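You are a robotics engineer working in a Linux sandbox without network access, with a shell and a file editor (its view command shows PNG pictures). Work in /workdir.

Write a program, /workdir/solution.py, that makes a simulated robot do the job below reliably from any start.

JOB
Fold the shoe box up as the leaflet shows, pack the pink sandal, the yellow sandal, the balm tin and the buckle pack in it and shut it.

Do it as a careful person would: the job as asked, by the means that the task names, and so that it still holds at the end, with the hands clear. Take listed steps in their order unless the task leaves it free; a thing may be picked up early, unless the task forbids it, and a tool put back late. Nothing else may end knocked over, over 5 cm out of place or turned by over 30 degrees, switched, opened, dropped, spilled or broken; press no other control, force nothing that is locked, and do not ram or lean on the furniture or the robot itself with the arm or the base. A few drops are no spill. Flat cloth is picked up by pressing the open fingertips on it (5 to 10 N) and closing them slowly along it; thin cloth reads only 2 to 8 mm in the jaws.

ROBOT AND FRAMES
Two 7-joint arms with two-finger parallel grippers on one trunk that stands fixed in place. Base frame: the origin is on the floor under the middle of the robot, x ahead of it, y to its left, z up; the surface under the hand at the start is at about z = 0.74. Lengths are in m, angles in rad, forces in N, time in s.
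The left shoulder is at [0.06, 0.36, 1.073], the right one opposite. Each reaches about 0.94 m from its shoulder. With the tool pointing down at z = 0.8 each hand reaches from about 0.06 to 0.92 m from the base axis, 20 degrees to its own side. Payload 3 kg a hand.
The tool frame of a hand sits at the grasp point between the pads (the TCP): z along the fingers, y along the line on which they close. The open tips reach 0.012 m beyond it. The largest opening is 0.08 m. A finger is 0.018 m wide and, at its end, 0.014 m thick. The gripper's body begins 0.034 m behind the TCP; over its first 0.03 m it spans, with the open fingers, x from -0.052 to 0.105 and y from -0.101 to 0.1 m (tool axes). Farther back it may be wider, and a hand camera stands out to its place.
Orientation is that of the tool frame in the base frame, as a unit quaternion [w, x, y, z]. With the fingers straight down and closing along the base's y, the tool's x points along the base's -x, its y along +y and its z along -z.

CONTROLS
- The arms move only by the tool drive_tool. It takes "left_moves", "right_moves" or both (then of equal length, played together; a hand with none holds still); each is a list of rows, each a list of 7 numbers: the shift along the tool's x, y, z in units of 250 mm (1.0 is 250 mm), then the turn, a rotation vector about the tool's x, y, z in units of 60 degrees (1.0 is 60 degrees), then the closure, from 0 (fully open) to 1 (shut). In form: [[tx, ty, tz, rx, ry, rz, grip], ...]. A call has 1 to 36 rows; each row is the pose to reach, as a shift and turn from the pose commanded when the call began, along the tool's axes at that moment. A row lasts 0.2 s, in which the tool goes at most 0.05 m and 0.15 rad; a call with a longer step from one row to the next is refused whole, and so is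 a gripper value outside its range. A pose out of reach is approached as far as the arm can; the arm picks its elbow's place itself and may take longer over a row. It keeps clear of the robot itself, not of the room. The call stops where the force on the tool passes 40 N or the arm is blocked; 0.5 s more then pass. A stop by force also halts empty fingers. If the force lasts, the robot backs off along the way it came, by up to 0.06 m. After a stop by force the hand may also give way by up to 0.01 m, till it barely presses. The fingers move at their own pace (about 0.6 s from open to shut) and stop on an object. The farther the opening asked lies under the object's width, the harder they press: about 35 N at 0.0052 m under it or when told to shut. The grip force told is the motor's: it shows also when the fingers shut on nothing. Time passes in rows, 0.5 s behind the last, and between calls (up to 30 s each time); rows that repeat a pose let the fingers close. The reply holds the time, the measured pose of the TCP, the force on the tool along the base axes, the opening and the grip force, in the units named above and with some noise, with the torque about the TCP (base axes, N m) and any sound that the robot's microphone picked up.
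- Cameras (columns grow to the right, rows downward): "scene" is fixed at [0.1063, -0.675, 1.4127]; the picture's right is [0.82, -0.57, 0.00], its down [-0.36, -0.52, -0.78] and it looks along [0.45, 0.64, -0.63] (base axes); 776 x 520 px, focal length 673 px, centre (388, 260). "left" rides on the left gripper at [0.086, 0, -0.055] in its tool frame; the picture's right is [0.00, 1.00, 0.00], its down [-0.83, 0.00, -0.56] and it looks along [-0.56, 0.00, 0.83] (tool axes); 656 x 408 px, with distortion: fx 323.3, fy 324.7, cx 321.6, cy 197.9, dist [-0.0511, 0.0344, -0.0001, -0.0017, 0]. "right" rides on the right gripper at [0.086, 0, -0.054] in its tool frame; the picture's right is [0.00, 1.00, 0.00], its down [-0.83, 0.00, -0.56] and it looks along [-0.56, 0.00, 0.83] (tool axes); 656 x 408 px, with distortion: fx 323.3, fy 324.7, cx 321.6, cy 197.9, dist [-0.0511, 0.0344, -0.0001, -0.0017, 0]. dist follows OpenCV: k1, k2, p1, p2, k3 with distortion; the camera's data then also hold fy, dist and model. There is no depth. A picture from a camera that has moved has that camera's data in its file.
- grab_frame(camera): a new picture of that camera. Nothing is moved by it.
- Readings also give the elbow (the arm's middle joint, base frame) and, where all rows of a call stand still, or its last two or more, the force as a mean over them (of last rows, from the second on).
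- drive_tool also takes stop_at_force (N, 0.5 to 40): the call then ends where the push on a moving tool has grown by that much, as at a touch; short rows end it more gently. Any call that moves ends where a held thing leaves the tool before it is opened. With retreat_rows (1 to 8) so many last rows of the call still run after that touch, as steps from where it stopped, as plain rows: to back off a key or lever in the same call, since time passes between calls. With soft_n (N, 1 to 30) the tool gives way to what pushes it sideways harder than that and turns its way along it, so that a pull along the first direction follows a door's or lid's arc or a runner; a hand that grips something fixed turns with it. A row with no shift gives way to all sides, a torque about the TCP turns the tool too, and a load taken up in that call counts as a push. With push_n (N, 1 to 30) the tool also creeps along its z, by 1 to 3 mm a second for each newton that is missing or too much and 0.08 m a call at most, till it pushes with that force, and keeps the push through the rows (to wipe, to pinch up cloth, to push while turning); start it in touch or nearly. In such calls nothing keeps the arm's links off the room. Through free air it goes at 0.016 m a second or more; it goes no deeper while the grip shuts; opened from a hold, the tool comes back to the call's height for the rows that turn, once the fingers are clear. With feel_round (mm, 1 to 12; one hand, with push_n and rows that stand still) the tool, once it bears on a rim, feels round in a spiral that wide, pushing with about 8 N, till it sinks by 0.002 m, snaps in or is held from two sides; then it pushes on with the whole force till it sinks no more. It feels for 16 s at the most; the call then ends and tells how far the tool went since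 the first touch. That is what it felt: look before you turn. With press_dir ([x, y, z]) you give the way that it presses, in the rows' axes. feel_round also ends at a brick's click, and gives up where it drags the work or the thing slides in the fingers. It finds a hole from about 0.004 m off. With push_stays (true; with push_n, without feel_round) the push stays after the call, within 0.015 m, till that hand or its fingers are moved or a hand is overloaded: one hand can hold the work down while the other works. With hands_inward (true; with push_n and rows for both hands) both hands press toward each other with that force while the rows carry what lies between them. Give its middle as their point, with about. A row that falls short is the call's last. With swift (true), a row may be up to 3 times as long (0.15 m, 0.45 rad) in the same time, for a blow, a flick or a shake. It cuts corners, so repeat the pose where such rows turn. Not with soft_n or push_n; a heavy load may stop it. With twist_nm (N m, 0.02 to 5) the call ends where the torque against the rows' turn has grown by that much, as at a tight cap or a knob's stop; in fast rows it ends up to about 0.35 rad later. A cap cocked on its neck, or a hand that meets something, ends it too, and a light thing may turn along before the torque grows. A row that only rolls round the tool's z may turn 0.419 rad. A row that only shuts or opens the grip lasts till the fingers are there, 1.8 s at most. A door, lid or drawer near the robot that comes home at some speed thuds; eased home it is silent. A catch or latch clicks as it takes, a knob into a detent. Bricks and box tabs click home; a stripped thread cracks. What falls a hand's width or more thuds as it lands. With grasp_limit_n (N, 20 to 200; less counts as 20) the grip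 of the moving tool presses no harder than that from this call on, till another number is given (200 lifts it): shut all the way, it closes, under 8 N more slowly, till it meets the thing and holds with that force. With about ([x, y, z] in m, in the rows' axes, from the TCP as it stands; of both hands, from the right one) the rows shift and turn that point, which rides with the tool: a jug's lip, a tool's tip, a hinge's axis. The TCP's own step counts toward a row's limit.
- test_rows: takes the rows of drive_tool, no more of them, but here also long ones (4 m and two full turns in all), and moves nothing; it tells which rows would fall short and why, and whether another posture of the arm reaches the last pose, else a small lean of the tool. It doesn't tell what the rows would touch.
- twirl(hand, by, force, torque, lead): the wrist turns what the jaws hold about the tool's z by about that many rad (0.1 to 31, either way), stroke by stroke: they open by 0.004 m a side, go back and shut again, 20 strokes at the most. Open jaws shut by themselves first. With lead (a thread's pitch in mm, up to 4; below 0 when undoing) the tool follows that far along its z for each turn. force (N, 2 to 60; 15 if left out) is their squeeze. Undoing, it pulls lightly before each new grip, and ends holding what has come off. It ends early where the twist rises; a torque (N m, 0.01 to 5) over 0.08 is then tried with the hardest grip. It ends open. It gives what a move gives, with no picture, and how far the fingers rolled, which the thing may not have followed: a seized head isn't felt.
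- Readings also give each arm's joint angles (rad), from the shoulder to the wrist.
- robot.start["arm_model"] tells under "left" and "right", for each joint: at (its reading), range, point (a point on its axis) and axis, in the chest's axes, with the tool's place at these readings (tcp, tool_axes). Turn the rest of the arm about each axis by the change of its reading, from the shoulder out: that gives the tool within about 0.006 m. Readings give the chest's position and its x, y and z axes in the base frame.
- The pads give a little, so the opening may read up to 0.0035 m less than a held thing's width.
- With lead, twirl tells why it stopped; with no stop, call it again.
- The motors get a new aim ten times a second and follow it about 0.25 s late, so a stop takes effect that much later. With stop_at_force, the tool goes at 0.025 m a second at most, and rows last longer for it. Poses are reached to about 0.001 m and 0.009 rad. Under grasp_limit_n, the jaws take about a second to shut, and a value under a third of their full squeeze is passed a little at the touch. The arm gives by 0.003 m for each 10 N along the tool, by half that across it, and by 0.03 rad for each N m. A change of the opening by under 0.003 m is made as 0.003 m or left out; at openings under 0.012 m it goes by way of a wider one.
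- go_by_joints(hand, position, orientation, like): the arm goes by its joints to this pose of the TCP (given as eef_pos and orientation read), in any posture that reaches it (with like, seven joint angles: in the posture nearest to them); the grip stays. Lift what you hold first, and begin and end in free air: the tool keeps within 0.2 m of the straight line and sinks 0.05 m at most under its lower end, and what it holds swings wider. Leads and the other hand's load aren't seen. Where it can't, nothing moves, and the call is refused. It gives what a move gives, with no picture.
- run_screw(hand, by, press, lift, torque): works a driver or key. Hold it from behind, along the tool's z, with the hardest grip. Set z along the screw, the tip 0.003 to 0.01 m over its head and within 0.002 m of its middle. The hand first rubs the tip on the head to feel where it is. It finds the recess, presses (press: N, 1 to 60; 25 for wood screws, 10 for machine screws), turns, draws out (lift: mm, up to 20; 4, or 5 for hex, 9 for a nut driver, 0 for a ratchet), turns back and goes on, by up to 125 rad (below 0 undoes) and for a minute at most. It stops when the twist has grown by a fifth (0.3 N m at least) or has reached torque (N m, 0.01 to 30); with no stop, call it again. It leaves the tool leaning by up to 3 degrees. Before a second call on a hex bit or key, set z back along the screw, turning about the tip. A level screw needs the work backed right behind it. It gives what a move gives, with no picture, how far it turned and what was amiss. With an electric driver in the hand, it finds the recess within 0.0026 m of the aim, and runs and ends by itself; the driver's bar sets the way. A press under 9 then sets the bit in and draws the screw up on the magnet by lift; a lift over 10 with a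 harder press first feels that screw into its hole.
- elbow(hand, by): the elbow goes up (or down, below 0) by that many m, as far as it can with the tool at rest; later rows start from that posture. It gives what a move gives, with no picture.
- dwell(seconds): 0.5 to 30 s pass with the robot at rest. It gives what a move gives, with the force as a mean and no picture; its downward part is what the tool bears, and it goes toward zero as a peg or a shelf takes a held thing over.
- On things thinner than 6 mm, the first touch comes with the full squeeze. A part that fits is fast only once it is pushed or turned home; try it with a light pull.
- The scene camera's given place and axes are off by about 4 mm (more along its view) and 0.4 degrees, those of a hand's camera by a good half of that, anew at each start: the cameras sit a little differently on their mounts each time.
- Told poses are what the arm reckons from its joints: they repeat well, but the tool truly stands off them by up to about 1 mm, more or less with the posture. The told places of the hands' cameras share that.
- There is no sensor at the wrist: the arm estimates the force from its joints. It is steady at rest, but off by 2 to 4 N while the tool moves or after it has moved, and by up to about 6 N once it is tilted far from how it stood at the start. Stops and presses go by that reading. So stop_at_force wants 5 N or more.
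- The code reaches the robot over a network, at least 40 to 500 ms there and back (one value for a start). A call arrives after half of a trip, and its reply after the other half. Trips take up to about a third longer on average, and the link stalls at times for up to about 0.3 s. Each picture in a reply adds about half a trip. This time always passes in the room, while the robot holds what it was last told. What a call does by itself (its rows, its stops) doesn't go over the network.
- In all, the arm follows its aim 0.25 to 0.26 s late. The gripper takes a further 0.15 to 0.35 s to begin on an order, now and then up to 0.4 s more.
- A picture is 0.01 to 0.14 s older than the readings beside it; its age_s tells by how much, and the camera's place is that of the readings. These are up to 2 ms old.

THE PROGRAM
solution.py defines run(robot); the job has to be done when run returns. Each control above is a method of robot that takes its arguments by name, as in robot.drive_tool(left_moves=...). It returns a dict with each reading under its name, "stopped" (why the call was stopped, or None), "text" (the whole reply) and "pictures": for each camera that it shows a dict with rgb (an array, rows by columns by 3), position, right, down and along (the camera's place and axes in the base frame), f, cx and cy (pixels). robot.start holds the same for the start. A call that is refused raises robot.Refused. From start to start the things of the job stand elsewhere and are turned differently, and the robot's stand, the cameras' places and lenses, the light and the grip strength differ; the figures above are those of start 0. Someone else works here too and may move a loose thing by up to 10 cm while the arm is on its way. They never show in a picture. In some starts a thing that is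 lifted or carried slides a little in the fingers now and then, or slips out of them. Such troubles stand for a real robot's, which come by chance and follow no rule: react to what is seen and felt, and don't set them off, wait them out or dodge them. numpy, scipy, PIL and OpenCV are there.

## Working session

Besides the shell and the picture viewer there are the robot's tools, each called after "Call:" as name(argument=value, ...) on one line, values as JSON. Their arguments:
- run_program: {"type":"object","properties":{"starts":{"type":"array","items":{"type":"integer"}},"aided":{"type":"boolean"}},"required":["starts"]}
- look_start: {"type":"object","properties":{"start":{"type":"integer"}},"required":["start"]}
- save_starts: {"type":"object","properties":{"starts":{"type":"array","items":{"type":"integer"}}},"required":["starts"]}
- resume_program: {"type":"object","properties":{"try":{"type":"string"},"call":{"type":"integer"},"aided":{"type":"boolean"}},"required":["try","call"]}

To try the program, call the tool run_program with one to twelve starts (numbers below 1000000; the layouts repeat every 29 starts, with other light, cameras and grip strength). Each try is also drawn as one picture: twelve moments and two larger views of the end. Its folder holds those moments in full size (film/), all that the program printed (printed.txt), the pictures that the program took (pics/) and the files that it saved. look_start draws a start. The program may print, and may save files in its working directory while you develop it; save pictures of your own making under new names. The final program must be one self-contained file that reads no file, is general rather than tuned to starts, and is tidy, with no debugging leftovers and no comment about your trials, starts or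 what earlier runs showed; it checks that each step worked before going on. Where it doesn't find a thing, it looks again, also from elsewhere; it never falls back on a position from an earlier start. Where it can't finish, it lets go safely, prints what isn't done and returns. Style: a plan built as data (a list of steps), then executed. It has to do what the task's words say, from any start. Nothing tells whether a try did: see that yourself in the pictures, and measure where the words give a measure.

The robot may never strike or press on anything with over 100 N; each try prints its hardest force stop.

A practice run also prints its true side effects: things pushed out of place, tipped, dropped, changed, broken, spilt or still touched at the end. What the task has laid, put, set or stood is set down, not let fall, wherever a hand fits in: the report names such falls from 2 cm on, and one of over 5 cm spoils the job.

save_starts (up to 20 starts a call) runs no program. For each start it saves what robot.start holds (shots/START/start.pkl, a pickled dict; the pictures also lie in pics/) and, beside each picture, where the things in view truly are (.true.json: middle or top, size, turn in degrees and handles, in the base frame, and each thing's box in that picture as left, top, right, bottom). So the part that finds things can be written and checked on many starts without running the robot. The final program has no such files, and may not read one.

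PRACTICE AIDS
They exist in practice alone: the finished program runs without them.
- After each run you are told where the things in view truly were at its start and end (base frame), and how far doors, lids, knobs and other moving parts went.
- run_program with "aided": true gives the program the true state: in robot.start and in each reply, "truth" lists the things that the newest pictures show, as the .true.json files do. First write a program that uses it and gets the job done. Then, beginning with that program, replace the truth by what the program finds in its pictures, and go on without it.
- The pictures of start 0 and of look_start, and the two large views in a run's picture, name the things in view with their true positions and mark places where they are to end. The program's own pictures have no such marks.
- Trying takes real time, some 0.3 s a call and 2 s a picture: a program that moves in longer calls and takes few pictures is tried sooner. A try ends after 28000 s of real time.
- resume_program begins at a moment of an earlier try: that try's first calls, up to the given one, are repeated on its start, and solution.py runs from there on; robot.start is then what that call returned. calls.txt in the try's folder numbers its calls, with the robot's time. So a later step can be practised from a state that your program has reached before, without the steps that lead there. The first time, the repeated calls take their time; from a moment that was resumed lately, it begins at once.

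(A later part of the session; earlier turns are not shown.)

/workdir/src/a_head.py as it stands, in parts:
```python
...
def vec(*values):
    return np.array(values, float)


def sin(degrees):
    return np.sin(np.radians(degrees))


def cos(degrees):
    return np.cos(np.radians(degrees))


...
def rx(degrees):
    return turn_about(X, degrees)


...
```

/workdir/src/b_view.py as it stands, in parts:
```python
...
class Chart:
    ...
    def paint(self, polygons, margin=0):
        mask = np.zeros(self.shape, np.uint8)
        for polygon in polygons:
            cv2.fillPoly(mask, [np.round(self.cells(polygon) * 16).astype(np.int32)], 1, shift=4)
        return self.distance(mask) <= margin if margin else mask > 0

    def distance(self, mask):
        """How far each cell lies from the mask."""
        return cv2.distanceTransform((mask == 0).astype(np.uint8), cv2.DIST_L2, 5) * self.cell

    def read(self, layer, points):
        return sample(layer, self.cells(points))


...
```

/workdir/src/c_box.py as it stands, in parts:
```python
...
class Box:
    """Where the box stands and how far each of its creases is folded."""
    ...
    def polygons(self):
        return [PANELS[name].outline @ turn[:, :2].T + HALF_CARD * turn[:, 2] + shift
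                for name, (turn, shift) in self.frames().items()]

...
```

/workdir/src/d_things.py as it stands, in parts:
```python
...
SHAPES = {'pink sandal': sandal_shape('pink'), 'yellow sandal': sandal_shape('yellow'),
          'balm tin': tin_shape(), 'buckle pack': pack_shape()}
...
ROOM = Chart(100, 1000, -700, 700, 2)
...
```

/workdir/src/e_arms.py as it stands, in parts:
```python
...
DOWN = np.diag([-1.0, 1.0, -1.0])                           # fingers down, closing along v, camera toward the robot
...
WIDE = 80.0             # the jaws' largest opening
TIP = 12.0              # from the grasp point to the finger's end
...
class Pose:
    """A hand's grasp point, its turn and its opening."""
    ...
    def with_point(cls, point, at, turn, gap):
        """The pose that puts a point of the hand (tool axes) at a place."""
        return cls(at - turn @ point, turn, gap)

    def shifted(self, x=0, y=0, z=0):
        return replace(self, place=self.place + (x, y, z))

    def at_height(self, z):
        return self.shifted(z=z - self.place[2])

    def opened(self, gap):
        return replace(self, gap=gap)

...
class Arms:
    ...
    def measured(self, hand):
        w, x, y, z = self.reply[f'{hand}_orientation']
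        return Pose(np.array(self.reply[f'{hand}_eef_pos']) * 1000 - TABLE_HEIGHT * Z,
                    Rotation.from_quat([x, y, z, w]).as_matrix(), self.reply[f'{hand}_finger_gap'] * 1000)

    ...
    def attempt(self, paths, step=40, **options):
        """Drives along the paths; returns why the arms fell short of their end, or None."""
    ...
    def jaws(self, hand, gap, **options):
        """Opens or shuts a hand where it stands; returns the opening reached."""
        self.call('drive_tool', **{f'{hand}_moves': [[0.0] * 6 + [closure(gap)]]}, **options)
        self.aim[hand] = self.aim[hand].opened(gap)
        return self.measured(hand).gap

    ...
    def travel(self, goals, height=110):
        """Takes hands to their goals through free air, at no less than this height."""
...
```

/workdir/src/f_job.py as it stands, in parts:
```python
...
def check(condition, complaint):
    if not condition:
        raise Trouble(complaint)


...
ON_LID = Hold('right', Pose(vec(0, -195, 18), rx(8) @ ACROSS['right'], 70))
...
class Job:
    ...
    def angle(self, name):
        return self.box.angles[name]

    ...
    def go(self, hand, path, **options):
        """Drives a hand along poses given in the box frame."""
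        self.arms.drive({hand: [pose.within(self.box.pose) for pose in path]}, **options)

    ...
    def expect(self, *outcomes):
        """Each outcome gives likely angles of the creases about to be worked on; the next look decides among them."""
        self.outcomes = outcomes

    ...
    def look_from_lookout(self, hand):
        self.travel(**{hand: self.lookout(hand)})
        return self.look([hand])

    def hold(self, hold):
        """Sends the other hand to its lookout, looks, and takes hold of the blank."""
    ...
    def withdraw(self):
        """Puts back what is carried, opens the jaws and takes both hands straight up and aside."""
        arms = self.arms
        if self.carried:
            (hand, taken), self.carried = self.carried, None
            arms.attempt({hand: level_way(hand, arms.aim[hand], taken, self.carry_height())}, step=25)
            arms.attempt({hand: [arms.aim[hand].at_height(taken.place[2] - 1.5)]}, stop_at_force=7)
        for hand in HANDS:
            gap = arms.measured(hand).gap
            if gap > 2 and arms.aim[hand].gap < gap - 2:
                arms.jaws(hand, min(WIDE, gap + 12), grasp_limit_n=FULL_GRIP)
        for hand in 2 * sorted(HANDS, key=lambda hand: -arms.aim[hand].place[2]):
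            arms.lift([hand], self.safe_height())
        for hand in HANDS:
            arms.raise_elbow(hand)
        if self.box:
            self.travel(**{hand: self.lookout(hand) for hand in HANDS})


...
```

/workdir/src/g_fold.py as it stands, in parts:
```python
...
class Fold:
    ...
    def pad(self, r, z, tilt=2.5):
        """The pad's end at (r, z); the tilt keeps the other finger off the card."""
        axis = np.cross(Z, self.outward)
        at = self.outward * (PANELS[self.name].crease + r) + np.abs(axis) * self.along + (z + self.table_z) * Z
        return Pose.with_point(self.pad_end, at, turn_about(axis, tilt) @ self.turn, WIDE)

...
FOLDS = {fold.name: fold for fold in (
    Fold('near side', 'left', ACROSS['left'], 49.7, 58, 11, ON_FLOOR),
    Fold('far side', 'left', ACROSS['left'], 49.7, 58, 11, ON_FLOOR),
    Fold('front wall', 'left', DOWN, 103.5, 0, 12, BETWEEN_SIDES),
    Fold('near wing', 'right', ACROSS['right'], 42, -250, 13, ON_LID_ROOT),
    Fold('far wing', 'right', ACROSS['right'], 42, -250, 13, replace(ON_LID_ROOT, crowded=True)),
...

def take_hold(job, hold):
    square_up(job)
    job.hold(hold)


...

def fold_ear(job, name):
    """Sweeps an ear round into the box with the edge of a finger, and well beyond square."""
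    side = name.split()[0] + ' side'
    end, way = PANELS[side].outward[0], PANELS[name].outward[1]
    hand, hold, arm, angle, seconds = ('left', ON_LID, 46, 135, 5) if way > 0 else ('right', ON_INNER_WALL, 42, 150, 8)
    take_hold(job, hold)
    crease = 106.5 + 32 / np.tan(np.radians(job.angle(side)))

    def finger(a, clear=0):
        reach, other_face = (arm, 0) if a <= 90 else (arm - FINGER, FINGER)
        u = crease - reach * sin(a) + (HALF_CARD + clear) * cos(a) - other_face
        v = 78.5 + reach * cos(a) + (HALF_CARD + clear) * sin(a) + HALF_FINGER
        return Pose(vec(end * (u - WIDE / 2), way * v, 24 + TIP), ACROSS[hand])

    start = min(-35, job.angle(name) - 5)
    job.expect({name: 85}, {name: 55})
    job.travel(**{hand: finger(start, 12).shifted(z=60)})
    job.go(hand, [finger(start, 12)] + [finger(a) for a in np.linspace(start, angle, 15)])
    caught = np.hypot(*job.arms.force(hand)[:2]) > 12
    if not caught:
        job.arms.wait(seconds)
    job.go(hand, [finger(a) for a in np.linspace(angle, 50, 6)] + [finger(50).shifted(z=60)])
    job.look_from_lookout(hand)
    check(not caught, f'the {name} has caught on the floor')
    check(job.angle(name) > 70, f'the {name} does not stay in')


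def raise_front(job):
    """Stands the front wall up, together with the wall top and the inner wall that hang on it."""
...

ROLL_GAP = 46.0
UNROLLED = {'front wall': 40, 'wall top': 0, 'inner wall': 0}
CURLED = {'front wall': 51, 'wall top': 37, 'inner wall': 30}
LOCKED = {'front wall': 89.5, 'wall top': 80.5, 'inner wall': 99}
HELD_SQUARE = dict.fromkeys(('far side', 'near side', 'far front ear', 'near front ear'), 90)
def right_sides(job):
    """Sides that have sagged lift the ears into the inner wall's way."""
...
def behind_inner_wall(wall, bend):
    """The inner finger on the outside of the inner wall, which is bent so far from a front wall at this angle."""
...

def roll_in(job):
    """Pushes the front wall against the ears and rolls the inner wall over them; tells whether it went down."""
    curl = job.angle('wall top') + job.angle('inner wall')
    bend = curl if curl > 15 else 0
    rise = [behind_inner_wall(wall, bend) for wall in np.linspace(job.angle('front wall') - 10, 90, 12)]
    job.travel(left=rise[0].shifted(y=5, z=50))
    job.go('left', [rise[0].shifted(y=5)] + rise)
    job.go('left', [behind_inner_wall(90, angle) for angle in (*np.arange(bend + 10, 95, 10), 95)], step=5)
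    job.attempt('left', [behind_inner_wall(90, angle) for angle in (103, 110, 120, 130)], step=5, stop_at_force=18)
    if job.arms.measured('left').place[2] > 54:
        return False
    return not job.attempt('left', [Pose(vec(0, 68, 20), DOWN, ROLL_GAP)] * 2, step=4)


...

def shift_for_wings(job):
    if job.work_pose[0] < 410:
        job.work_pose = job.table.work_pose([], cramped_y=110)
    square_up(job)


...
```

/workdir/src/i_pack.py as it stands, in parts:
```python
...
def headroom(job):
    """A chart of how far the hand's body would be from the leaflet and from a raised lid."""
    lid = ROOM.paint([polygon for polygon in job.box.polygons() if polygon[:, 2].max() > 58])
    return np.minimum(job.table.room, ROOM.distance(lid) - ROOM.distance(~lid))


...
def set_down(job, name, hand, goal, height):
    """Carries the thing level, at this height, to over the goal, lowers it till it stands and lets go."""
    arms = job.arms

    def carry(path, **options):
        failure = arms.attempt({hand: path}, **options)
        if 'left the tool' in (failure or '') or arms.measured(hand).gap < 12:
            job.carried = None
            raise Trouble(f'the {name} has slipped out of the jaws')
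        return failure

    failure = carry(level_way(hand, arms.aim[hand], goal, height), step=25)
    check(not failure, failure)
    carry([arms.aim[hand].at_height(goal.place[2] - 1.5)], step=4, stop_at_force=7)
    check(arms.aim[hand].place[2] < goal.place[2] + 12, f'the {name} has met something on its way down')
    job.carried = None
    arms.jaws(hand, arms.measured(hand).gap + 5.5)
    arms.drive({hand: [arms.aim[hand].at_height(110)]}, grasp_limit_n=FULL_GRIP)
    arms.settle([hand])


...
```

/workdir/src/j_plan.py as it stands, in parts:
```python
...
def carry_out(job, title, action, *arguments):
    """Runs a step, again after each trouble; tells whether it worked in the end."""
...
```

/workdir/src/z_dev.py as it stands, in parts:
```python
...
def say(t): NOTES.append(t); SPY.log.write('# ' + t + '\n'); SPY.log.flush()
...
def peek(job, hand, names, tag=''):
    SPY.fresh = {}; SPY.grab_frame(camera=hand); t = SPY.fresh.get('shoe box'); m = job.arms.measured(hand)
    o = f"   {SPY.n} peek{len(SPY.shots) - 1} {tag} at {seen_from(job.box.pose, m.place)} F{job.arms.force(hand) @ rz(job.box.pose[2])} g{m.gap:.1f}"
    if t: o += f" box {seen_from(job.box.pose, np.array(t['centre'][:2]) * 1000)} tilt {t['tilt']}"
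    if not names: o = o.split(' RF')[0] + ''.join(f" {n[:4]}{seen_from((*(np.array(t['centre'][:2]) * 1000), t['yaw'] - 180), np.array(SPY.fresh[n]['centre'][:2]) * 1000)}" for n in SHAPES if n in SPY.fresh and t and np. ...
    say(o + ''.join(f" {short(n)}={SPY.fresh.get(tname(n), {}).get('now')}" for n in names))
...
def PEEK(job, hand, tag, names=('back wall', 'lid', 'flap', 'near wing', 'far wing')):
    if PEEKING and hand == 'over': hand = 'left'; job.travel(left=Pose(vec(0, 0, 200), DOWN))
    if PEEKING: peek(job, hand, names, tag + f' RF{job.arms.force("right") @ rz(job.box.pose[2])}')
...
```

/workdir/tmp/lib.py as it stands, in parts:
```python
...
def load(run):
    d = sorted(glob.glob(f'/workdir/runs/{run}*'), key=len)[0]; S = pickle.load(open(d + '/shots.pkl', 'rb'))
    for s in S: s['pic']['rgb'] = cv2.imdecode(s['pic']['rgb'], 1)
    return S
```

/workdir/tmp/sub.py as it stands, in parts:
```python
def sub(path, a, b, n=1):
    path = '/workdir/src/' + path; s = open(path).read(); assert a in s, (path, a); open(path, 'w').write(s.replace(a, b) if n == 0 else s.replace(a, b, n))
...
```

```bash
cd /workdir && cat tmp/sub.py && cd tmp && python3 - <<'E'
exec(open('sub.py').read())
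sub('i_pack', "arms.jaws(hand, arms.measured(hand).gap + 5.5)", "arms.jaws(hand, max(arms.measured(hand).gap, SHAPES[name].size[1]) + 5.5)")
sub('f_job', "min(WIDE, gap + 12)", "min(WIDE, gap + 16)")
sub('i_pack', "    lid = ROOM.paint([polygon for polygon in job.box.polygons() if polygon[:, 2].max() > 58])", "    lid = ROOM.paint([polygon for polygon in job.box.polygons() if polygon[:, 2].max() > 58])")
sub('b_view', "cv2.DIST_L2, 5) * self.cell", "cv2.DIST_L2, 5).clip(max=max(self.shape)) * self.cell")
sub('g_fold', '''def fold_ear(job, name):
''', '''def lean_out(job, side):
    """A side that leans inward would drop the corner of its front ear into a slot of the floor."""
    fold = replace(FOLDS[side], along=0)
    job.travel(left=fold.pad(-34, 70))
    job.go('left', [fold.pad(r, z) for r, z in ((-34, 38), (-22, 38), (-16, 38), (-11, 38), (-11, 38), (-22, 40), (-22, 70))])
    job.box.angles[side] = min(job.angle(side), 86)
    PEEK(job, 'over', 'leaned', ('far side', 'near side', 'far front ear', 'near front ear'))


def fold_ear(job, name):
''')
sub('g_fold', '''    take_hold(job, hold)
    crease = 106.5''', '''    take_hold(job, hold)
    if way > 0:
        lean_out(job, side)
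    crease = 106.5''')
E
cd /workdir; cat > tmp/x.py <<'E'
def AFTER(job):
    job.box.pose = vec(*POSE)
    arms = job.arms; N = ('front wall', 'wall top', 'inner wall', 'far side', 'near side')
    peek(job, 'left', N, 'start')
    for lean in (-3, -6, -9, 0):
        outer_pad = vec(0, arms.measured('left').gap / 2, TIP)
        job.attempt('left', [Pose.with_point(outer_pad, vec(0, 83, 8), rx(-lean) @ DOWN, 0)] * 2, step=4)
        peek(job, 'left', N, f'lean {lean}')
E
python3 - <<'E'
import pickle
L=pickle.load(open('/workdir/runs/090_start38/states.pkl','rb'))['looks']
l=[l for l in L if l['shots']==[37]][0]
open('/workdir/tmp/x.py','a').write(f"POSE={list(map(float,l['pose']))}\n")
E
./build.py from=090_start38:12 call=246 last=11 extra=tmp/x.py
```

```text
def sub(path, a, b, n=1):
    path = '/workdir/src/' + path; s = open(path).read(); assert a in s, (path, a); open(path, 'w').write(s.replace(a, b) if n == 0 else s.replace(a, b, n))
def cut(path, a, b, new):
    path = '/workdir/src/' + path; s = open(path).read(); i = s.index(a); j = s.index(b, i) if b else len(s); open(path, 'w').write(s[:i] + new + s[j:])
resume 090_start38 call 246Traceback (most recent call last):
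  File "<stdin>", line 2, in <module>
  File "<string>", line 2, in sub
FileNotFoundError: [Errno 2] No such file or directory: '/workdir/src/i_pack'
```

```bash
cd /workdir/tmp && cat > sub.py <<'E'
def _p(path): return '/workdir/src/' + path + ('' if path.endswith('.py') else '.py')
def sub(path, a, b, n=1):
    path = _p(path); s = open(path).read(); assert a in s, (path, a); open(path, 'w').write(s.replace(a, b) if n == 0 else s.replace(a, b, n))
def cut(path, a, b, new):
    path = _p(path); s = open(path).read(); i = s.index(a); j = s.index(b, i) if b else len(s); open(path, 'w').write(s[:i] + new + s[j:])
E
python3 - <<'E'
exec(open('sub.py').read())
sub('i_pack', "arms.jaws(hand, arms.measured(hand).gap + 5.5)", "arms.jaws(hand, max(arms.measured(hand).gap, SHAPES[name].size[1]) + 5.5)")
sub('f_job', "min(WIDE, gap + 12)", "min(WIDE, gap + 16)")
sub('b_view', "cv2.DIST_L2, 5) * self.cell", "cv2.DIST_L2, 5).clip(max=max(self.shape)) * self.cell")
sub('g_fold', '''def fold_ear(job, name):
''', '''def lean_out(job, side):
    """A side that leans inward would drop the corner of its front ear into a slot of the floor."""
    fold = replace(FOLDS[side], along=0)
    job.travel(left=fold.pad(-34, 70))
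    job.go('left', [fold.pad(r, z) for r, z in ((-34, 38), (-22, 38), (-16, 38), (-11, 38), (-11, 38), (-22, 40), (-22, 70))])
    job.box.angles[side] = min(job.angle(side), 86)
    PEEK(job, 'over', 'leaned', ('far side', 'near side', 'far front ear', 'near front ear'))


def fold_ear(job, name):
''')
sub('g_fold', '''    take_hold(job, hold)
    crease = 106.5''', '''    take_hold(job, hold)
    if way > 0:
        lean_out(job, side)
    crease = 106.5''')
E
cd /workdir; grep -n "distanceTransform" -B3 src/b_view.py; ./build.py from=090_start38:12 call=246 last=11 extra=tmp/x.py
```

```text
25-
26-    def distance(self, mask):
27-        """How far each cell lies from the mask."""
28:        return cv2.distanceTransform((mask == 0).astype(np.uint8), cv2.DIST_L2, 5).clip(max=max(self.shape)) * self.cell
resume 090_start38 call 246
```

Call:
resume_program(try="090_start38", call=246, aided=true)

```text
start 38: the program ran to its end; ended at 502 s after 9 calls; force stops 0; side effects: bx box front is still touched; bx box inner is still touched; bx box lid is still touched; picture: runs/091_start38/film.png
truly, at the start (base frame, m): shoe box middle [0.53, 0.037, 0.742], turned -172.0 degrees; pink sandal middle [0.432, 0.278, 0.76], turned 83.0 degrees; shoe box inside top [0.53, 0.035, 0.743], turned -172.0 degrees; yellow sandal middle [0.364, -0.37, 0.76], turned -143.0 degrees; balm tin middle [0.409, 0.412, 0.75], turned 54.0 degrees; buckle pack middle [0.462, -0.437, 0.751], turned -94.0 degrees; shoe box inner wall middle [0.509, 0.197, 0.741], turned to 0.0 degrees (shut 90.0, open 0.0); shoe box wall top middle [0.512, 0.17, 0.742], turned to 0.0 degrees (shut 90.0, open 0.0); shoe box front wall middle [0.516, 0.142, 0.742], turned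 to 0.0 degrees (shut 90.0, open 0.0); shoe box left front ear middle [0.646, 0.16, 0.742], turned to 0.0 degrees (shut 90.0, open 0.0); shoe box lid flap middle [0.57, -0.265, 0.741], turned to 0.0 degrees (shut 90.0, open 0.0); shoe box right front ear middle [0.386, 0.126, 0.742], turned to 0.0 degrees (shut 90.0, open 0.0); shoe box left side middle [0.66, 0.054, 0.742], turned to -0.0 degrees (shut 90.0, open 0.0); shoe box lid middle [0.557, -0.169, 0.741], turned to 0.0 degrees (shut 90.0, open 0.0); shoe box right lid wing middle [0.438, -0.188, 0.741], turned to 0.0 degrees (shut 90.0, open 0.0); box leaflet middle [0.787, 0.036, 0.873], turned -87.0 degrees
truly, at the end (base frame, m): shoe box middle [0.474, 0.087, 0.742], turned 179.0 degrees; pink sandal middle [0.353, 0.328, 0.76], turned -180.0 degrees; shoe box inside top [0.474, 0.085, 0.743], turned 179.0 degrees; yellow sandal middle [0.364, -0.37, 0.76], turned -143.0 degrees; shoe box front wall middle [0.475, 0.168, 0.766], turned to 90.4 degrees (shut 90.0, open 0.0); shoe box inner wall middle [0.475, 0.162, 0.769], turned to 111.2 degrees (shut 90.0, open 0.0); shoe box lid middle [0.471, -0.121, 0.741], turned to 0.0 degrees (shut 90.0, open 0.0); shoe box wall top middle [0.475, 0.165, 0.792], turned to 68.9 degrees (shut 90.0, open 0.0); shoe box back wall middle [0.473, -0.02, 0.741], turned to -0.0 degrees (shut 90.0, open 0.0); shoe box lid flap middle [0.47, -0.217, 0.742], turned to 0.3 degrees (shut 90.0, open 0.0); shoe box right lid wing middle [0.35, -0.122, 0.742], turned to 0.4 degrees (shut 90.0, open 0.0); shoe box left lid wing middle [0.592, -0.126, 0.742], turned to 0.2 degrees (shut 90.0, open 0.0); shoe box right side middle [0.368, 0.088, 0.766], turned to 91.5 degrees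 (shut 90.0, open 0.0); shoe box left side middle [0.58, 0.085, 0.766], turned to 91.4 degrees (shut 90.0, open 0.0); shoe box right back ear middle [0.395, 0.009, 0.765], turned to 87.6 degrees (shut 90.0, open 0.0); shoe box left back ear middle [0.551, 0.006, 0.765], turned to 88.0 degrees (shut 90.0, open 0.0)
truly, parts that move: shoe box inner wall turns from 90 (shut) to 0 (open) degrees: 0 at the start, 0 to 111.2 on the way, 111.2 at the end; shoe box wall top turns from 90 (shut) to 0 (open) degrees: 0 at the start, -0.1 to 81.9 on the way, 68.9 at the end; shoe box front wall turns from 90 (shut) to 0 (open) degrees: 0 at the start, 0 to 90.5 on the way, 90.4 at the end; shoe box left front ear turns from 90 (shut) to 0 (open) degrees: 0 at the start, -53.8 to 143 on the way, 89.8 at the end; shoe box lid flap turns from 90 (shut) to 0 (open) degrees: 0 at the start, 0 to 0.3 on the way, 0.3 at the end; shoe box right front ear turns from 90 (shut) to 0 (open) degrees: 0 at the start, -68.1 to 142 on the way, 89.8 at the end; shoe box left side turns from 90 (shut) to 0 (open) degrees: -0 at the start, -0 to 155.1 on the way, 91.4 at the end; shoe box lid turns from 90 (shut) to 0 (open) degrees: 0 at the start, -0.1 to 8.8 on the way, 0 at the end
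   255 peek4 lean 0 at [ 1.  78.9 20.9] F[ 1.8 10.4  4.1] g9.0 box [1.3 1.1] tilt 0 fw=90.4 wt=68.9 iw=111.2 fs=None ns=None in step 0, 0 troubles, 11s real
```

```bash
cd /workdir; cut -c1-170 runs/091_start38/notes.txt; grep -h -o "wall top turns.*on the way" -r runs/089_start3[267]/*.txt | head
```

```text
END
   247 peek0 start at [ 0.4 80.6 20.7] F[-1.5  7.4  4.8] g9.3 box [1.3 2.1] tilt 0 fw=90.0 wt=76.9 iw=103.5 fs=None ns=None
   249 peek1 lean -3 at [ 0.6 80.3 20.6] F[-1.4 15.5  9.8] g9.3 box [1.3 2.1] tilt 0 fw=90.5 wt=77.5 iw=102.9 fs=None ns=None
   251 peek2 lean -6 at [ 1.3 79.3 20.6] F[ 2.9 15.1  9.7] g9.9 box [1.3 1.1] tilt 0 fw=90.5 wt=78.0 iw=102.4 fs=None ns=None
   253 peek3 lean -9 at [ 1.2 79.  20.3] F[ 3.6 15.2  8.7] g10.9 box [1.3 1.1] tilt 0 fw=90.5 wt=78.3 iw=102.1 fs=None ns=None
   255 peek4 lean 0 at [ 1.  78.9 20.9] F[ 1.8 10.4  4.1] g9.0 box [1.3 1.1] tilt 0 fw=90.4 wt=68.9 iw=111.2 fs=None ns=None
```

```bash
cd /workdir; python3 - <<'E'
s=open('tmp/x.py').read()
i=s.index('    for lean'); j=s.index('POSE=')
open('tmp/x.py','w').write(s[:i]+'''    for z in (7, 6, 5, 4, 3, 2):
        outer_pad = vec(0, arms.measured('left').gap / 2, TIP)
        job.attempt('left', [Pose.with_point(outer_pad, vec(0, 84, z), DOWN, 0)] * 2, step=4)
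        peek(job, 'left', N, f'z {z}')
'''+s[j:])
E
./build.py from=090_start38:12 call=246 last=11 extra=tmp/x.py
```

```text
resume 090_start38 call 246
```

Call:
resume_program(try="090_start38", call=246, aided=true)

```text
start 38: the program ran to its end; ended at 503 s after 13 calls; force stops 0; side effects: bx box front is still touched; bx box inner is still touched; bx box lid is still touched; picture: runs/092_start38/film.png
truly, at the start (base frame, m): shoe box middle [0.53, 0.037, 0.742], turned -172.0 degrees; pink sandal middle [0.432, 0.278, 0.76], turned 83.0 degrees; shoe box inside top [0.53, 0.035, 0.743], turned -172.0 degrees; yellow sandal middle [0.364, -0.37, 0.76], turned -143.0 degrees; balm tin middle [0.409, 0.412, 0.75], turned 54.0 degrees; buckle pack middle [0.462, -0.437, 0.751], turned -94.0 degrees; shoe box inner wall middle [0.509, 0.197, 0.741], turned to 0.0 degrees (shut 90.0, open 0.0); shoe box wall top middle [0.512, 0.17, 0.742], turned to 0.0 degrees (shut 90.0, open 0.0); shoe box front wall middle [0.516, 0.142, 0.742], turned to 0.0 degrees (shut 90.0, open 0.0); shoe box left front ear middle [0.646, 0.16, 0.742], turned to 0.0 degrees (shut 90.0, open 0.0); shoe box lid flap middle [0.57, -0.265, 0.741], turned to 0.0 degrees (shut 90.0, open 0.0); shoe box right front ear middle [0.386, 0.126, 0.742], turned to 0.0 degrees (shut 90.0, open 0.0); shoe box left side middle [0.66, 0.054, 0.742], turned to -0.0 degrees (shut 90.0, open 0.0); shoe box lid middle [0.557, -0.169, 0.741], turned to 0.0 degrees (shut 90.0, open 0.0); shoe box right lid wing middle [0.438, -0.188, 0.741], turned to 0.0 degrees (shut 90.0, open 0.0); box leaflet middle [0.787, 0.036, 0.873], turned -87.0 degrees
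truly, at the end (base frame, m): shoe box middle [0.474, 0.088, 0.741], turned 179.0 degrees; pink sandal middle [0.353, 0.328, 0.76], turned -180.0 degrees; shoe box inside top [0.474, 0.086, 0.743], turned 179.0 degrees; yellow sandal middle [0.364, -0.37, 0.76], turned -143.0 degrees; shoe box front wall middle [0.475, 0.169, 0.766], turned to 90.4 degrees (shut 90.0, open 0.0); shoe box inner wall middle [0.475, 0.163, 0.768], turned to 104.8 degrees (shut 90.0, open 0.0); shoe box lid middle [0.471, -0.119, 0.741], turned to 0.0 degrees (shut 90.0, open 0.0); shoe box wall top middle [0.475, 0.166, 0.791], turned to 75.5 degrees (shut 90.0, open 0.0); shoe box back wall middle [0.472, -0.018, 0.741], turned to -0.0 degrees (shut 90.0, open 0.0); shoe box lid flap middle [0.469, -0.216, 0.742], turned to 0.3 degrees (shut 90.0, open 0.0); shoe box right lid wing middle [0.35, -0.121, 0.742], turned to 0.4 degrees (shut 90.0, open 0.0); shoe box left lid wing middle [0.592, -0.124, 0.742], turned to 0.2 degrees (shut 90.0, open 0.0); shoe box right side middle [0.368, 0.09, 0.766], turned to 91.5 degrees (shut 90.0, open 0.0); shoe box left side middle [0.58, 0.086, 0.766], turned to 91.4 degrees (shut 90.0, open 0.0); shoe box right back ear middle [0.394, 0.01, 0.765], turned to 87.6 degrees (shut 90.0, open 0.0); shoe box left back ear middle [0.551, 0.008, 0.765], turned to 88.0 degrees (shut 90.0, open 0.0)
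truly, parts that move: shoe box inner wall turns from 90 (shut) to 0 (open) degrees: 0 at the start, 0 to 104.8 on the way, 104.8 at the end; shoe box wall top turns from 90 (shut) to 0 (open) degrees: 0 at the start, 0 to 76.9 on the way, 75.5 at the end; shoe box front wall turns from 90 (shut) to 0 (open) degrees: 0 at the start, 0 to 90.4 on the way, 90.4 at the end; shoe box left front ear turns from 90 (shut) to 0 (open) degrees: 0 at the start, 0 to 0 on the way, 0 at the end; shoe box lid flap turns from 90 (shut) to 0 (open) degrees: 0 at the start, 0 to 0.3 on the way, 0.3 at the end; shoe box right front ear turns from 90 (shut) to 0 (open) degrees: 0 at the start, 0 to 0 on the way, 0 at the end; shoe box left side turns from 90 (shut) to 0 (open) degrees: -0 at the start, -0 to 91.4 on the way, 91.4 at the end; shoe box lid turns from 90 (shut) to 0 (open) degrees: 0 at the start, 0 to 0 on the way, 0 at the end
   259 peek6 z 2 at [ 0.4 80.4 20.5] F[-3.5 13.4 24.4] g9.3 box [1.3 2.1] tilt 0 fw=90.4 wt=75.5 iw=104.8 fs=91.4 ns=91.5 in step 0, 0 troubles, 16s real
```

```bash
cd /workdir; cut -c1-170 runs/092_start38/notes.txt
```

```text
END
   247 peek0 start at [ 0.4 80.6 20.7] F[-1.5  7.4  4.8] g9.3 box [1.3 2.1] tilt 0 fw=90.0 wt=76.9 iw=103.5 fs=91.4 ns=91.5
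   249 peek1 z 7 at [ 0.4 80.5 20.7] F[1.  8.5 9.4] g9.3 box [1.3 2.1] tilt 0 fw=90.3 wt=76.4 iw=104.0 fs=91.4 ns=91.5
   251 peek2 z 6 at [ 0.4 80.5 20.7] F[-0.3 11.5 14. ] g9.3 box [1.3 2.1] tilt 0 fw=90.4 wt=76.1 iw=104.3 fs=91.4 ns=91.5
   253 peek3 z 5 at [ 0.4 80.4 20.7] F[ 0.6 11.7 15. ] g9.3 box [1.3 2.1] tilt 0 fw=90.4 wt=75.8 iw=104.5 fs=91.4 ns=91.5
   255 peek4 z 4 at [ 0.4 80.4 20.6] F[-1.9 12.5 19.1] g9.3 box [1.3 2.1] tilt 0 fw=90.4 wt=75.6 iw=104.7 fs=91.4 ns=91.5
   257 peek5 z 3 at [ 0.4 80.4 20.6] F[-2.4 12.9 18.7] g9.3 box [1.3 2.1] tilt 0 fw=90.4 wt=75.5 iw=104.8 fs=91.4 ns=91.5
   259 peek6 z 2 at [ 0.4 80.4 20.5] F[-3.5 13.4 24.4] g9.3 box [1.3 2.1] tilt 0 fw=90.4 wt=75.5 iw=104.8 fs=91.4 ns=91.5
```

```bash
cd /workdir; python3 - <<'E'
s=open('tmp/x.py').read()
i=s.index('    for z'); j=s.index('POSE=')
open('tmp/x.py','w').write(s[:i]+'''    for z in (20, 19, 18, 17, 15, 13, 11):
        job.attempt('left', [Pose(vec(0, 80, z), DOWN, 13)] * 3, step=4)
        peek(job, 'left', N, f'z {z}')
'''+s[j:])
E
./build.py from=090_start38:12 call=246 last=11 extra=tmp/x.py
```

```text
resume 090_start38 call 246
```

Call:
resume_program(try="090_start38", call=246, aided=true)

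```text
start 38: the program ran to its end; ended at 506 s after 15 calls; force stops 0; side effects: bx box front is still touched; bx box lid is still touched; bx box roll is still touched; picture: runs/093_start38/film.png
truly, at the start (base frame, m): shoe box middle [0.53, 0.037, 0.742], turned -172.0 degrees; pink sandal middle [0.432, 0.278, 0.76], turned 83.0 degrees; shoe box inside top [0.53, 0.035, 0.743], turned -172.0 degrees; yellow sandal middle [0.364, -0.37, 0.76], turned -143.0 degrees; balm tin middle [0.409, 0.412, 0.75], turned 54.0 degrees; buckle pack middle [0.462, -0.437, 0.751], turned -94.0 degrees; shoe box inner wall middle [0.509, 0.197, 0.741], turned to 0.0 degrees (shut 90.0, open 0.0); shoe box wall top middle [0.512, 0.17, 0.742], turned to 0.0 degrees (shut 90.0, open 0.0); shoe box front wall middle [0.516, 0.142, 0.742], turned to 0.0 degrees (shut 90.0, open 0.0); shoe box left front ear middle [0.646, 0.16, 0.742], turned to 0.0 degrees (shut 90.0, open 0.0); shoe box lid flap middle [0.57, -0.265, 0.741], turned to 0.0 degrees (shut 90.0, open 0.0); shoe box right front ear middle [0.386, 0.126, 0.742], turned to 0.0 degrees (shut 90.0, open 0.0); shoe box left side middle [0.66, 0.054, 0.742], turned to -0.0 degrees (shut 90.0, open 0.0); shoe box lid middle [0.557, -0.169, 0.741], turned to 0.0 degrees (shut 90.0, open 0.0); shoe box right lid wing middle [0.438, -0.188, 0.741], turned to 0.0 degrees (shut 90.0, open 0.0); box leaflet middle [0.787, 0.036, 0.873], turned -87.0 degrees
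truly, at the end (base frame, m): shoe box middle [0.474, 0.088, 0.741], turned 179.0 degrees; pink sandal middle [0.353, 0.328, 0.76], turned -180.0 degrees; shoe box inside top [0.474, 0.086, 0.743], turned 179.0 degrees; yellow sandal middle [0.364, -0.37, 0.76], turned -143.0 degrees; shoe box inner wall middle [0.475, 0.162, 0.768], turned to 98.8 degrees (shut 90.0, open 0.0); shoe box front wall middle [0.475, 0.17, 0.766], turned to 89.9 degrees (shut 90.0, open 0.0); shoe box lid middle [0.471, -0.119, 0.741], turned to 0.0 degrees (shut 90.0, open 0.0); shoe box wall top middle [0.475, 0.166, 0.791], turned to 80.2 degrees (shut 90.0, open 0.0); shoe box back wall middle [0.472, -0.018, 0.741], turned to -0.0 degrees (shut 90.0, open 0.0); shoe box lid flap middle [0.469, -0.216, 0.742], turned to 0.3 degrees (shut 90.0, open 0.0); shoe box right lid wing middle [0.35, -0.121, 0.742], turned to 0.4 degrees (shut 90.0, open 0.0); shoe box left lid wing middle [0.592, -0.124, 0.742], turned to 0.2 degrees (shut 90.0, open 0.0); shoe box right side middle [0.368, 0.09, 0.766], turned to 91.5 degrees (shut 90.0, open 0.0); shoe box left side middle [0.58, 0.086, 0.766], turned to 91.4 degrees (shut 90.0, open 0.0); shoe box right back ear middle [0.395, 0.01, 0.765], turned to 87.6 degrees (shut 90.0, open 0.0); shoe box left back ear middle [0.551, 0.008, 0.765], turned to 88.0 degrees (shut 90.0, open 0.0)
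truly, parts that move: shoe box inner wall turns from 90 (shut) to 0 (open) degrees: 0 at the start, 0 to 103.5 on the way, 98.8 at the end; shoe box wall top turns from 90 (shut) to 0 (open) degrees: 0 at the start, 0 to 80.2 on the way, 80.2 at the end; shoe box front wall turns from 90 (shut) to 0 (open) degrees: 0 at the start, 0 to 90 on the way, 89.9 at the end; shoe box left front ear turns from 90 (shut) to 0 (open) degrees: 0 at the start, 0 to 0 on the way, 0 at the end; shoe box lid flap turns from 90 (shut) to 0 (open) degrees: 0 at the start, 0 to 0.3 on the way, 0.3 at the end; shoe box right front ear turns from 90 (shut) to 0 (open) degrees: 0 at the start, 0 to 0 on the way, 0 at the end; shoe box left side turns from 90 (shut) to 0 (open) degrees: -0 at the start, -0 to 91.4 on the way, 91.4 at the end; shoe box lid turns from 90 (shut) to 0 (open) degrees: 0 at the start, 0 to 0 on the way, 0 at the end
   261 peek7 z 11 at [ 0.5 78.2 18.6] F[-5.1  5.1 22.6] g13.9 box [1.3 2.1] tilt 0 fw=89.9 wt=80.2 iw=98.8 fs=91.4 ns=91.5 in step 0, 0 troubles, 17s real
```

```bash
cd /workdir; cut -c1-170 runs/093_start38/notes.txt
```

```text
END
   247 peek0 start at [ 0.4 80.6 20.7] F[-1.5  7.4  4.8] g9.3 box [1.3 2.1] tilt 0 fw=90.0 wt=76.9 iw=103.5 fs=91.4 ns=91.5
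   249 peek1 z 20 at [ 0.1 78.5 19.7] F[-1.3  3.8  3.2] g13.6 box [1.3 2.1] tilt 0 fw=89.7 wt=75.7 iw=103.2 fs=91.4 ns=91.5
   251 peek2 z 19 at [ 0.1 78.5 19.2] F[-0.5  3.8  4.1] g13.6 box [1.3 2.1] tilt 0 fw=89.7 wt=75.8 iw=103.1 fs=91.4 ns=91.5
   253 peek3 z 18 at [ 0.2 78.4 19.2] F[-1.9  4.7  8. ] g13.6 box [1.3 2.1] tilt 0 fw=89.8 wt=75.8 iw=103.1 fs=91.4 ns=91.5
   255 peek4 z 17 at [ 0.2 78.3 19.2] F[-1.9  4.6  8. ] g13.6 box [1.3 2.1] tilt 0 fw=89.8 wt=75.8 iw=103.1 fs=91.4 ns=91.5
   257 peek5 z 15 at [ 0.3 78.2 19. ] F[-3.7  5.5 12.9] g13.9 box [1.3 2.1] tilt 0 fw=90.0 wt=76.9 iw=102.1 fs=91.4 ns=91.5
   ! 258 AFTER:1835 heard: click, click
   259 peek6 z 13 at [ 0.5 78.3 18.6] F[-2.9  4.8 16.5] g13.9 box [1.3 2.1] tilt 0 fw=89.7 wt=80.2 iw=98.8 fs=91.4 ns=91.5
   261 peek7 z 11 at [ 0.5 78.2 18.6] F[-5.1  5.1 22.6] g13.9 box [1.3 2.1] tilt 0 fw=89.9 wt=80.2 iw=98.8 fs=91.4 ns=91.5
```

```bash
cd /workdir; grep -h "heard" runs/08[89]_*/log.txt runs/090_*/log.txt | grep -v "^#" | sort | uniq -c; cd tmp; python3 - <<'E'
exec(open('sub.py').read())
cut('g_fold', 'def roll_in(job):', 'def shift_for_wings', '''def behind_front_wall(wall, lean):
    """The outer pad on the outside of a front wall at this angle; the lean keeps the inner finger over the inner wall."""
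    return Pose.with_point(vec(0, ROLL_GAP / 2, TIP), vec(0, 84 + 42 * cos(wall), 42 * sin(wall)), rx(-lean) @ DOWN, ROLL_GAP)


def roll_in(job):
    """Pushes the front wall against the ears and rolls the inner wall over them; tells whether it went down."""
    curl = job.angle('wall top') + job.angle('inner wall')
    if curl > 80:
        rise = [behind_front_wall(wall, 35) for wall in np.linspace(30, 90, 12)]
        roll, last = [behind_front_wall(90, lean) for lean in (28, 21, 14, 7)], (110, 120, 130)
    else:
        bend = curl if curl > 15 else 0
        rise = [behind_inner_wall(wall, bend) for wall in np.linspace(job.angle('front wall') - 10, 90, 12)]
        roll, last = [behind_inner_wall(90, angle) for angle in (*np.arange(bend + 10, 95, 10), 95)], (103, 110, 120, 130)
    job.travel(left=rise[0].shifted(y=5, z=50))
    job.go('left', [rise[0].shifted(y=5)] + rise)
    job.go('left', roll, step=5)
    job.attempt('left', [behind_inner_wall(90, angle) for angle in last], step=5, stop_at_force=18)
    return job.arms.measured('left').place[2] < 54 and not job.attempt('left', [ASTRIDE] * 2, step=4)


def reach_astride(job):
    """Puts the jaws over a double wall that has stayed rolled in."""
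    wide = ASTRIDE.shifted(y=4).opened(70)
    job.travel(left=wide.at_height(100))
    return not job.attempt('left', [wide, ASTRIDE, ASTRIDE], step=4)


def lock_tabs(job):
    """Pinches the double wall and rocks the hand, which walks the tabs to their slots; the palm then presses them home."""
    arms = job.arms
    for v, gap in ((67.5, 35), (70, 30), (72.5, 25), (76, 0)):
        job.attempt('left', [Pose(vec(0, v, 20), DOWN, gap)] * 2, step=4)
    for leans in [(4, 8, 12, 16, 8, 0)] + [(8, 18, 8, 0)] * 7:
        for lean in leans:
            outer_pad = vec(0, arms.measured('left').gap / 2, TIP)
            job.attempt('left', [Pose.with_point(outer_pad, vec(0, 83, 8), rx(-lean) @ DOWN, 0)] * 2, step=4)
        if 'click' not in arms.heard and arms.measured('left').gap < 11:
            loose = arms.measured('left').opened(13)
            arms.attempt({'left': [loose] * 4 + [loose.at_height(z) for z in (11, 11, 11, 20)]}, step=2)
        if 'click' in arms.heard:
            return


def is_locked(job):
    return 'click' in job.arms.heard and job.angle('front wall') > 83


def close_front(job):
    """Rolls the inner wall in and locks it."""
    if job.angle('front wall') < 25:
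        raise_front(job)
    job.hold(ON_LID)
    if not is_locked(job):
        rolled_in = job.angle('front wall') > 75
        if not rolled_in:
            right_sides(job)
        job.expect(LOCKED, CURLED, UNROLLED)
        job.arms.heard = ''
        if reach_astride(job) if rolled_in else roll_in(job):
            lock_tabs(job)
        last = job.arms.aim['left']
        job.arms.attempt({'left': [last.opened(WIDE)] * 4 + [last.opened(WIDE).at_height(110)]})
        job.look_from_lookout('left')
    check(is_locked(job), 'the tabs have not clicked home')
    job.box.angles |= LOCKED | HELD_SQUARE
    job.locked = {*LOCKED, *HELD_SQUARE}


''')
sub('g_fold', "ROLL_GAP = 46.0\n", "ROLL_GAP = 46.0\nASTRIDE = Pose(vec(0, 68, 20), DOWN, ROLL_GAP)\n")
E
cd /workdir; cat > tmp/mkx.py <<'E'
# mkx.py RUN SHOT : AFTER that sets the box as before that look and runs close_front
import pickle,sys
L=pickle.load(open(f'/workdir/runs/{sys.argv[1]}/states.pkl','rb'))['looks']
l=[l for l in L if l['shots']==[int(sys.argv[2])]][0]
open('/workdir/tmp/x.py','w').write(f"""def AFTER(job):
    job.box = Box({list(map(float,l['pose']))}, { {k: float(v) for k,v in l['angles'].items()} })
    say(str(carry_out(job, 'roll', close_front)))
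""")
E
python3 tmp/mkx.py 090_start38 46; ./build.py from=090_start38:12 call=364 last=11 extra=tmp/x.py
```

```text
     29    ! heard: click, click
      4    ! heard: thud
resume 090_start38 call 364
```

Call:
resume_program(try="090_start38", call=364, aided=true)

```text
start 38: the program ran to its end; ended at 1361 s after 363 calls; force stops 3, the hardest at 40 N; side effects: none; picture: runs/094_start38/film.png
truly, at the start (base frame, m): shoe box middle [0.53, 0.037, 0.742], turned -172.0 degrees; pink sandal middle [0.432, 0.278, 0.76], turned 83.0 degrees; shoe box inside top [0.53, 0.035, 0.743], turned -172.0 degrees; yellow sandal middle [0.364, -0.37, 0.76], turned -143.0 degrees; balm tin middle [0.409, 0.412, 0.75], turned 54.0 degrees; buckle pack middle [0.462, -0.437, 0.751], turned -94.0 degrees; shoe box inner wall middle [0.509, 0.197, 0.741], turned to 0.0 degrees (shut 90.0, open 0.0); shoe box wall top middle [0.512, 0.17, 0.742], turned to 0.0 degrees (shut 90.0, open 0.0); shoe box front wall middle [0.516, 0.142, 0.742], turned to 0.0 degrees (shut 90.0, open 0.0); shoe box left front ear middle [0.646, 0.16, 0.742], turned to 0.0 degrees (shut 90.0, open 0.0); shoe box lid flap middle [0.57, -0.265, 0.741], turned to 0.0 degrees (shut 90.0, open 0.0); shoe box right front ear middle [0.386, 0.126, 0.742], turned to 0.0 degrees (shut 90.0, open 0.0); shoe box left side middle [0.66, 0.054, 0.742], turned to -0.0 degrees (shut 90.0, open 0.0); shoe box lid middle [0.557, -0.169, 0.741], turned to 0.0 degrees (shut 90.0, open 0.0); shoe box right lid wing middle [0.438, -0.188, 0.741], turned to 0.0 degrees (shut 90.0, open 0.0); box leaflet middle [0.787, 0.036, 0.873], turned -87.0 degrees
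truly, at the end (base frame, m): shoe box middle [0.474, 0.082, 0.742], turned -180.0 degrees; pink sandal middle [0.353, 0.328, 0.76], turned -180.0 degrees; shoe box inside top [0.474, 0.08, 0.743], turned -180.0 degrees; yellow sandal middle [0.364, -0.37, 0.76], turned -143.0 degrees; shoe box wall top middle [0.473, 0.194, 0.784], turned to 42.6 degrees (shut 90.0, open 0.0); shoe box inner wall middle [0.474, 0.17, 0.794], turned to 69.0 degrees (shut 90.0, open 0.0); shoe box front wall middle [0.474, 0.179, 0.761], turned to 51.8 degrees (shut 90.0, open 0.0); shoe box lid flap middle [0.475, -0.222, 0.742], turned to 0.5 degrees (shut 90.0, open 0.0); shoe box lid middle [0.475, -0.125, 0.741], turned to 0.0 degrees (shut 90.0, open 0.0); shoe box right front ear middle [0.397, 0.161, 0.765], turned to 88.5 degrees (shut 90.0, open 0.0); shoe box left front ear middle [0.55, 0.161, 0.765], turned to 88.3 degrees (shut 90.0, open 0.0); shoe box right lid wing middle [0.354, -0.129, 0.742], turned to 0.5 degrees (shut 90.0, open 0.0); shoe box left lid wing middle [0.596, -0.128, 0.742], turned to 0.3 degrees (shut 90.0, open 0.0); shoe box back wall middle [0.474, -0.024, 0.742], turned to -0.0 degrees (shut 90.0, open 0.0); shoe box right side middle [0.368, 0.082, 0.766], turned to 91.7 degrees (shut 90.0, open 0.0); shoe box left side middle [0.58, 0.082, 0.766], turned to 91.2 degrees (shut 90.0, open 0.0)
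truly, parts that move: shoe box inner wall turns from 90 (shut) to 0 (open) degrees: 0 at the start, 0 to 116.9 on the way, 69 at the end; shoe box wall top turns from 90 (shut) to 0 (open) degrees: 0 at the start, 0 to 76.9 on the way, 42.6 at the end; shoe box front wall turns from 90 (shut) to 0 (open) degrees: 0 at the start, 0 to 90.4 on the way, 51.8 at the end; shoe box left front ear turns from 90 (shut) to 0 (open) degrees: 0 at the start, 0 to 88.3 on the way, 88.3 at the end; shoe box lid flap turns from 90 (shut) to 0 (open) degrees: 0 at the start, 0 to 0.5 on the way, 0.5 at the end; shoe box right front ear turns from 90 (shut) to 0 (open) degrees: 0 at the start, 0 to 88.5 on the way, 88.5 at the end; shoe box left side turns from 90 (shut) to 0 (open) degrees: -0 at the start, -0 to 92 on the way, 91.2 at the end; shoe box lid turns from 90 (shut) to 0 (open) degrees: 0 at the start, 0 to 9.1 on the way, 0 at the end
False in step 0, 6 troubles, 845s real
```

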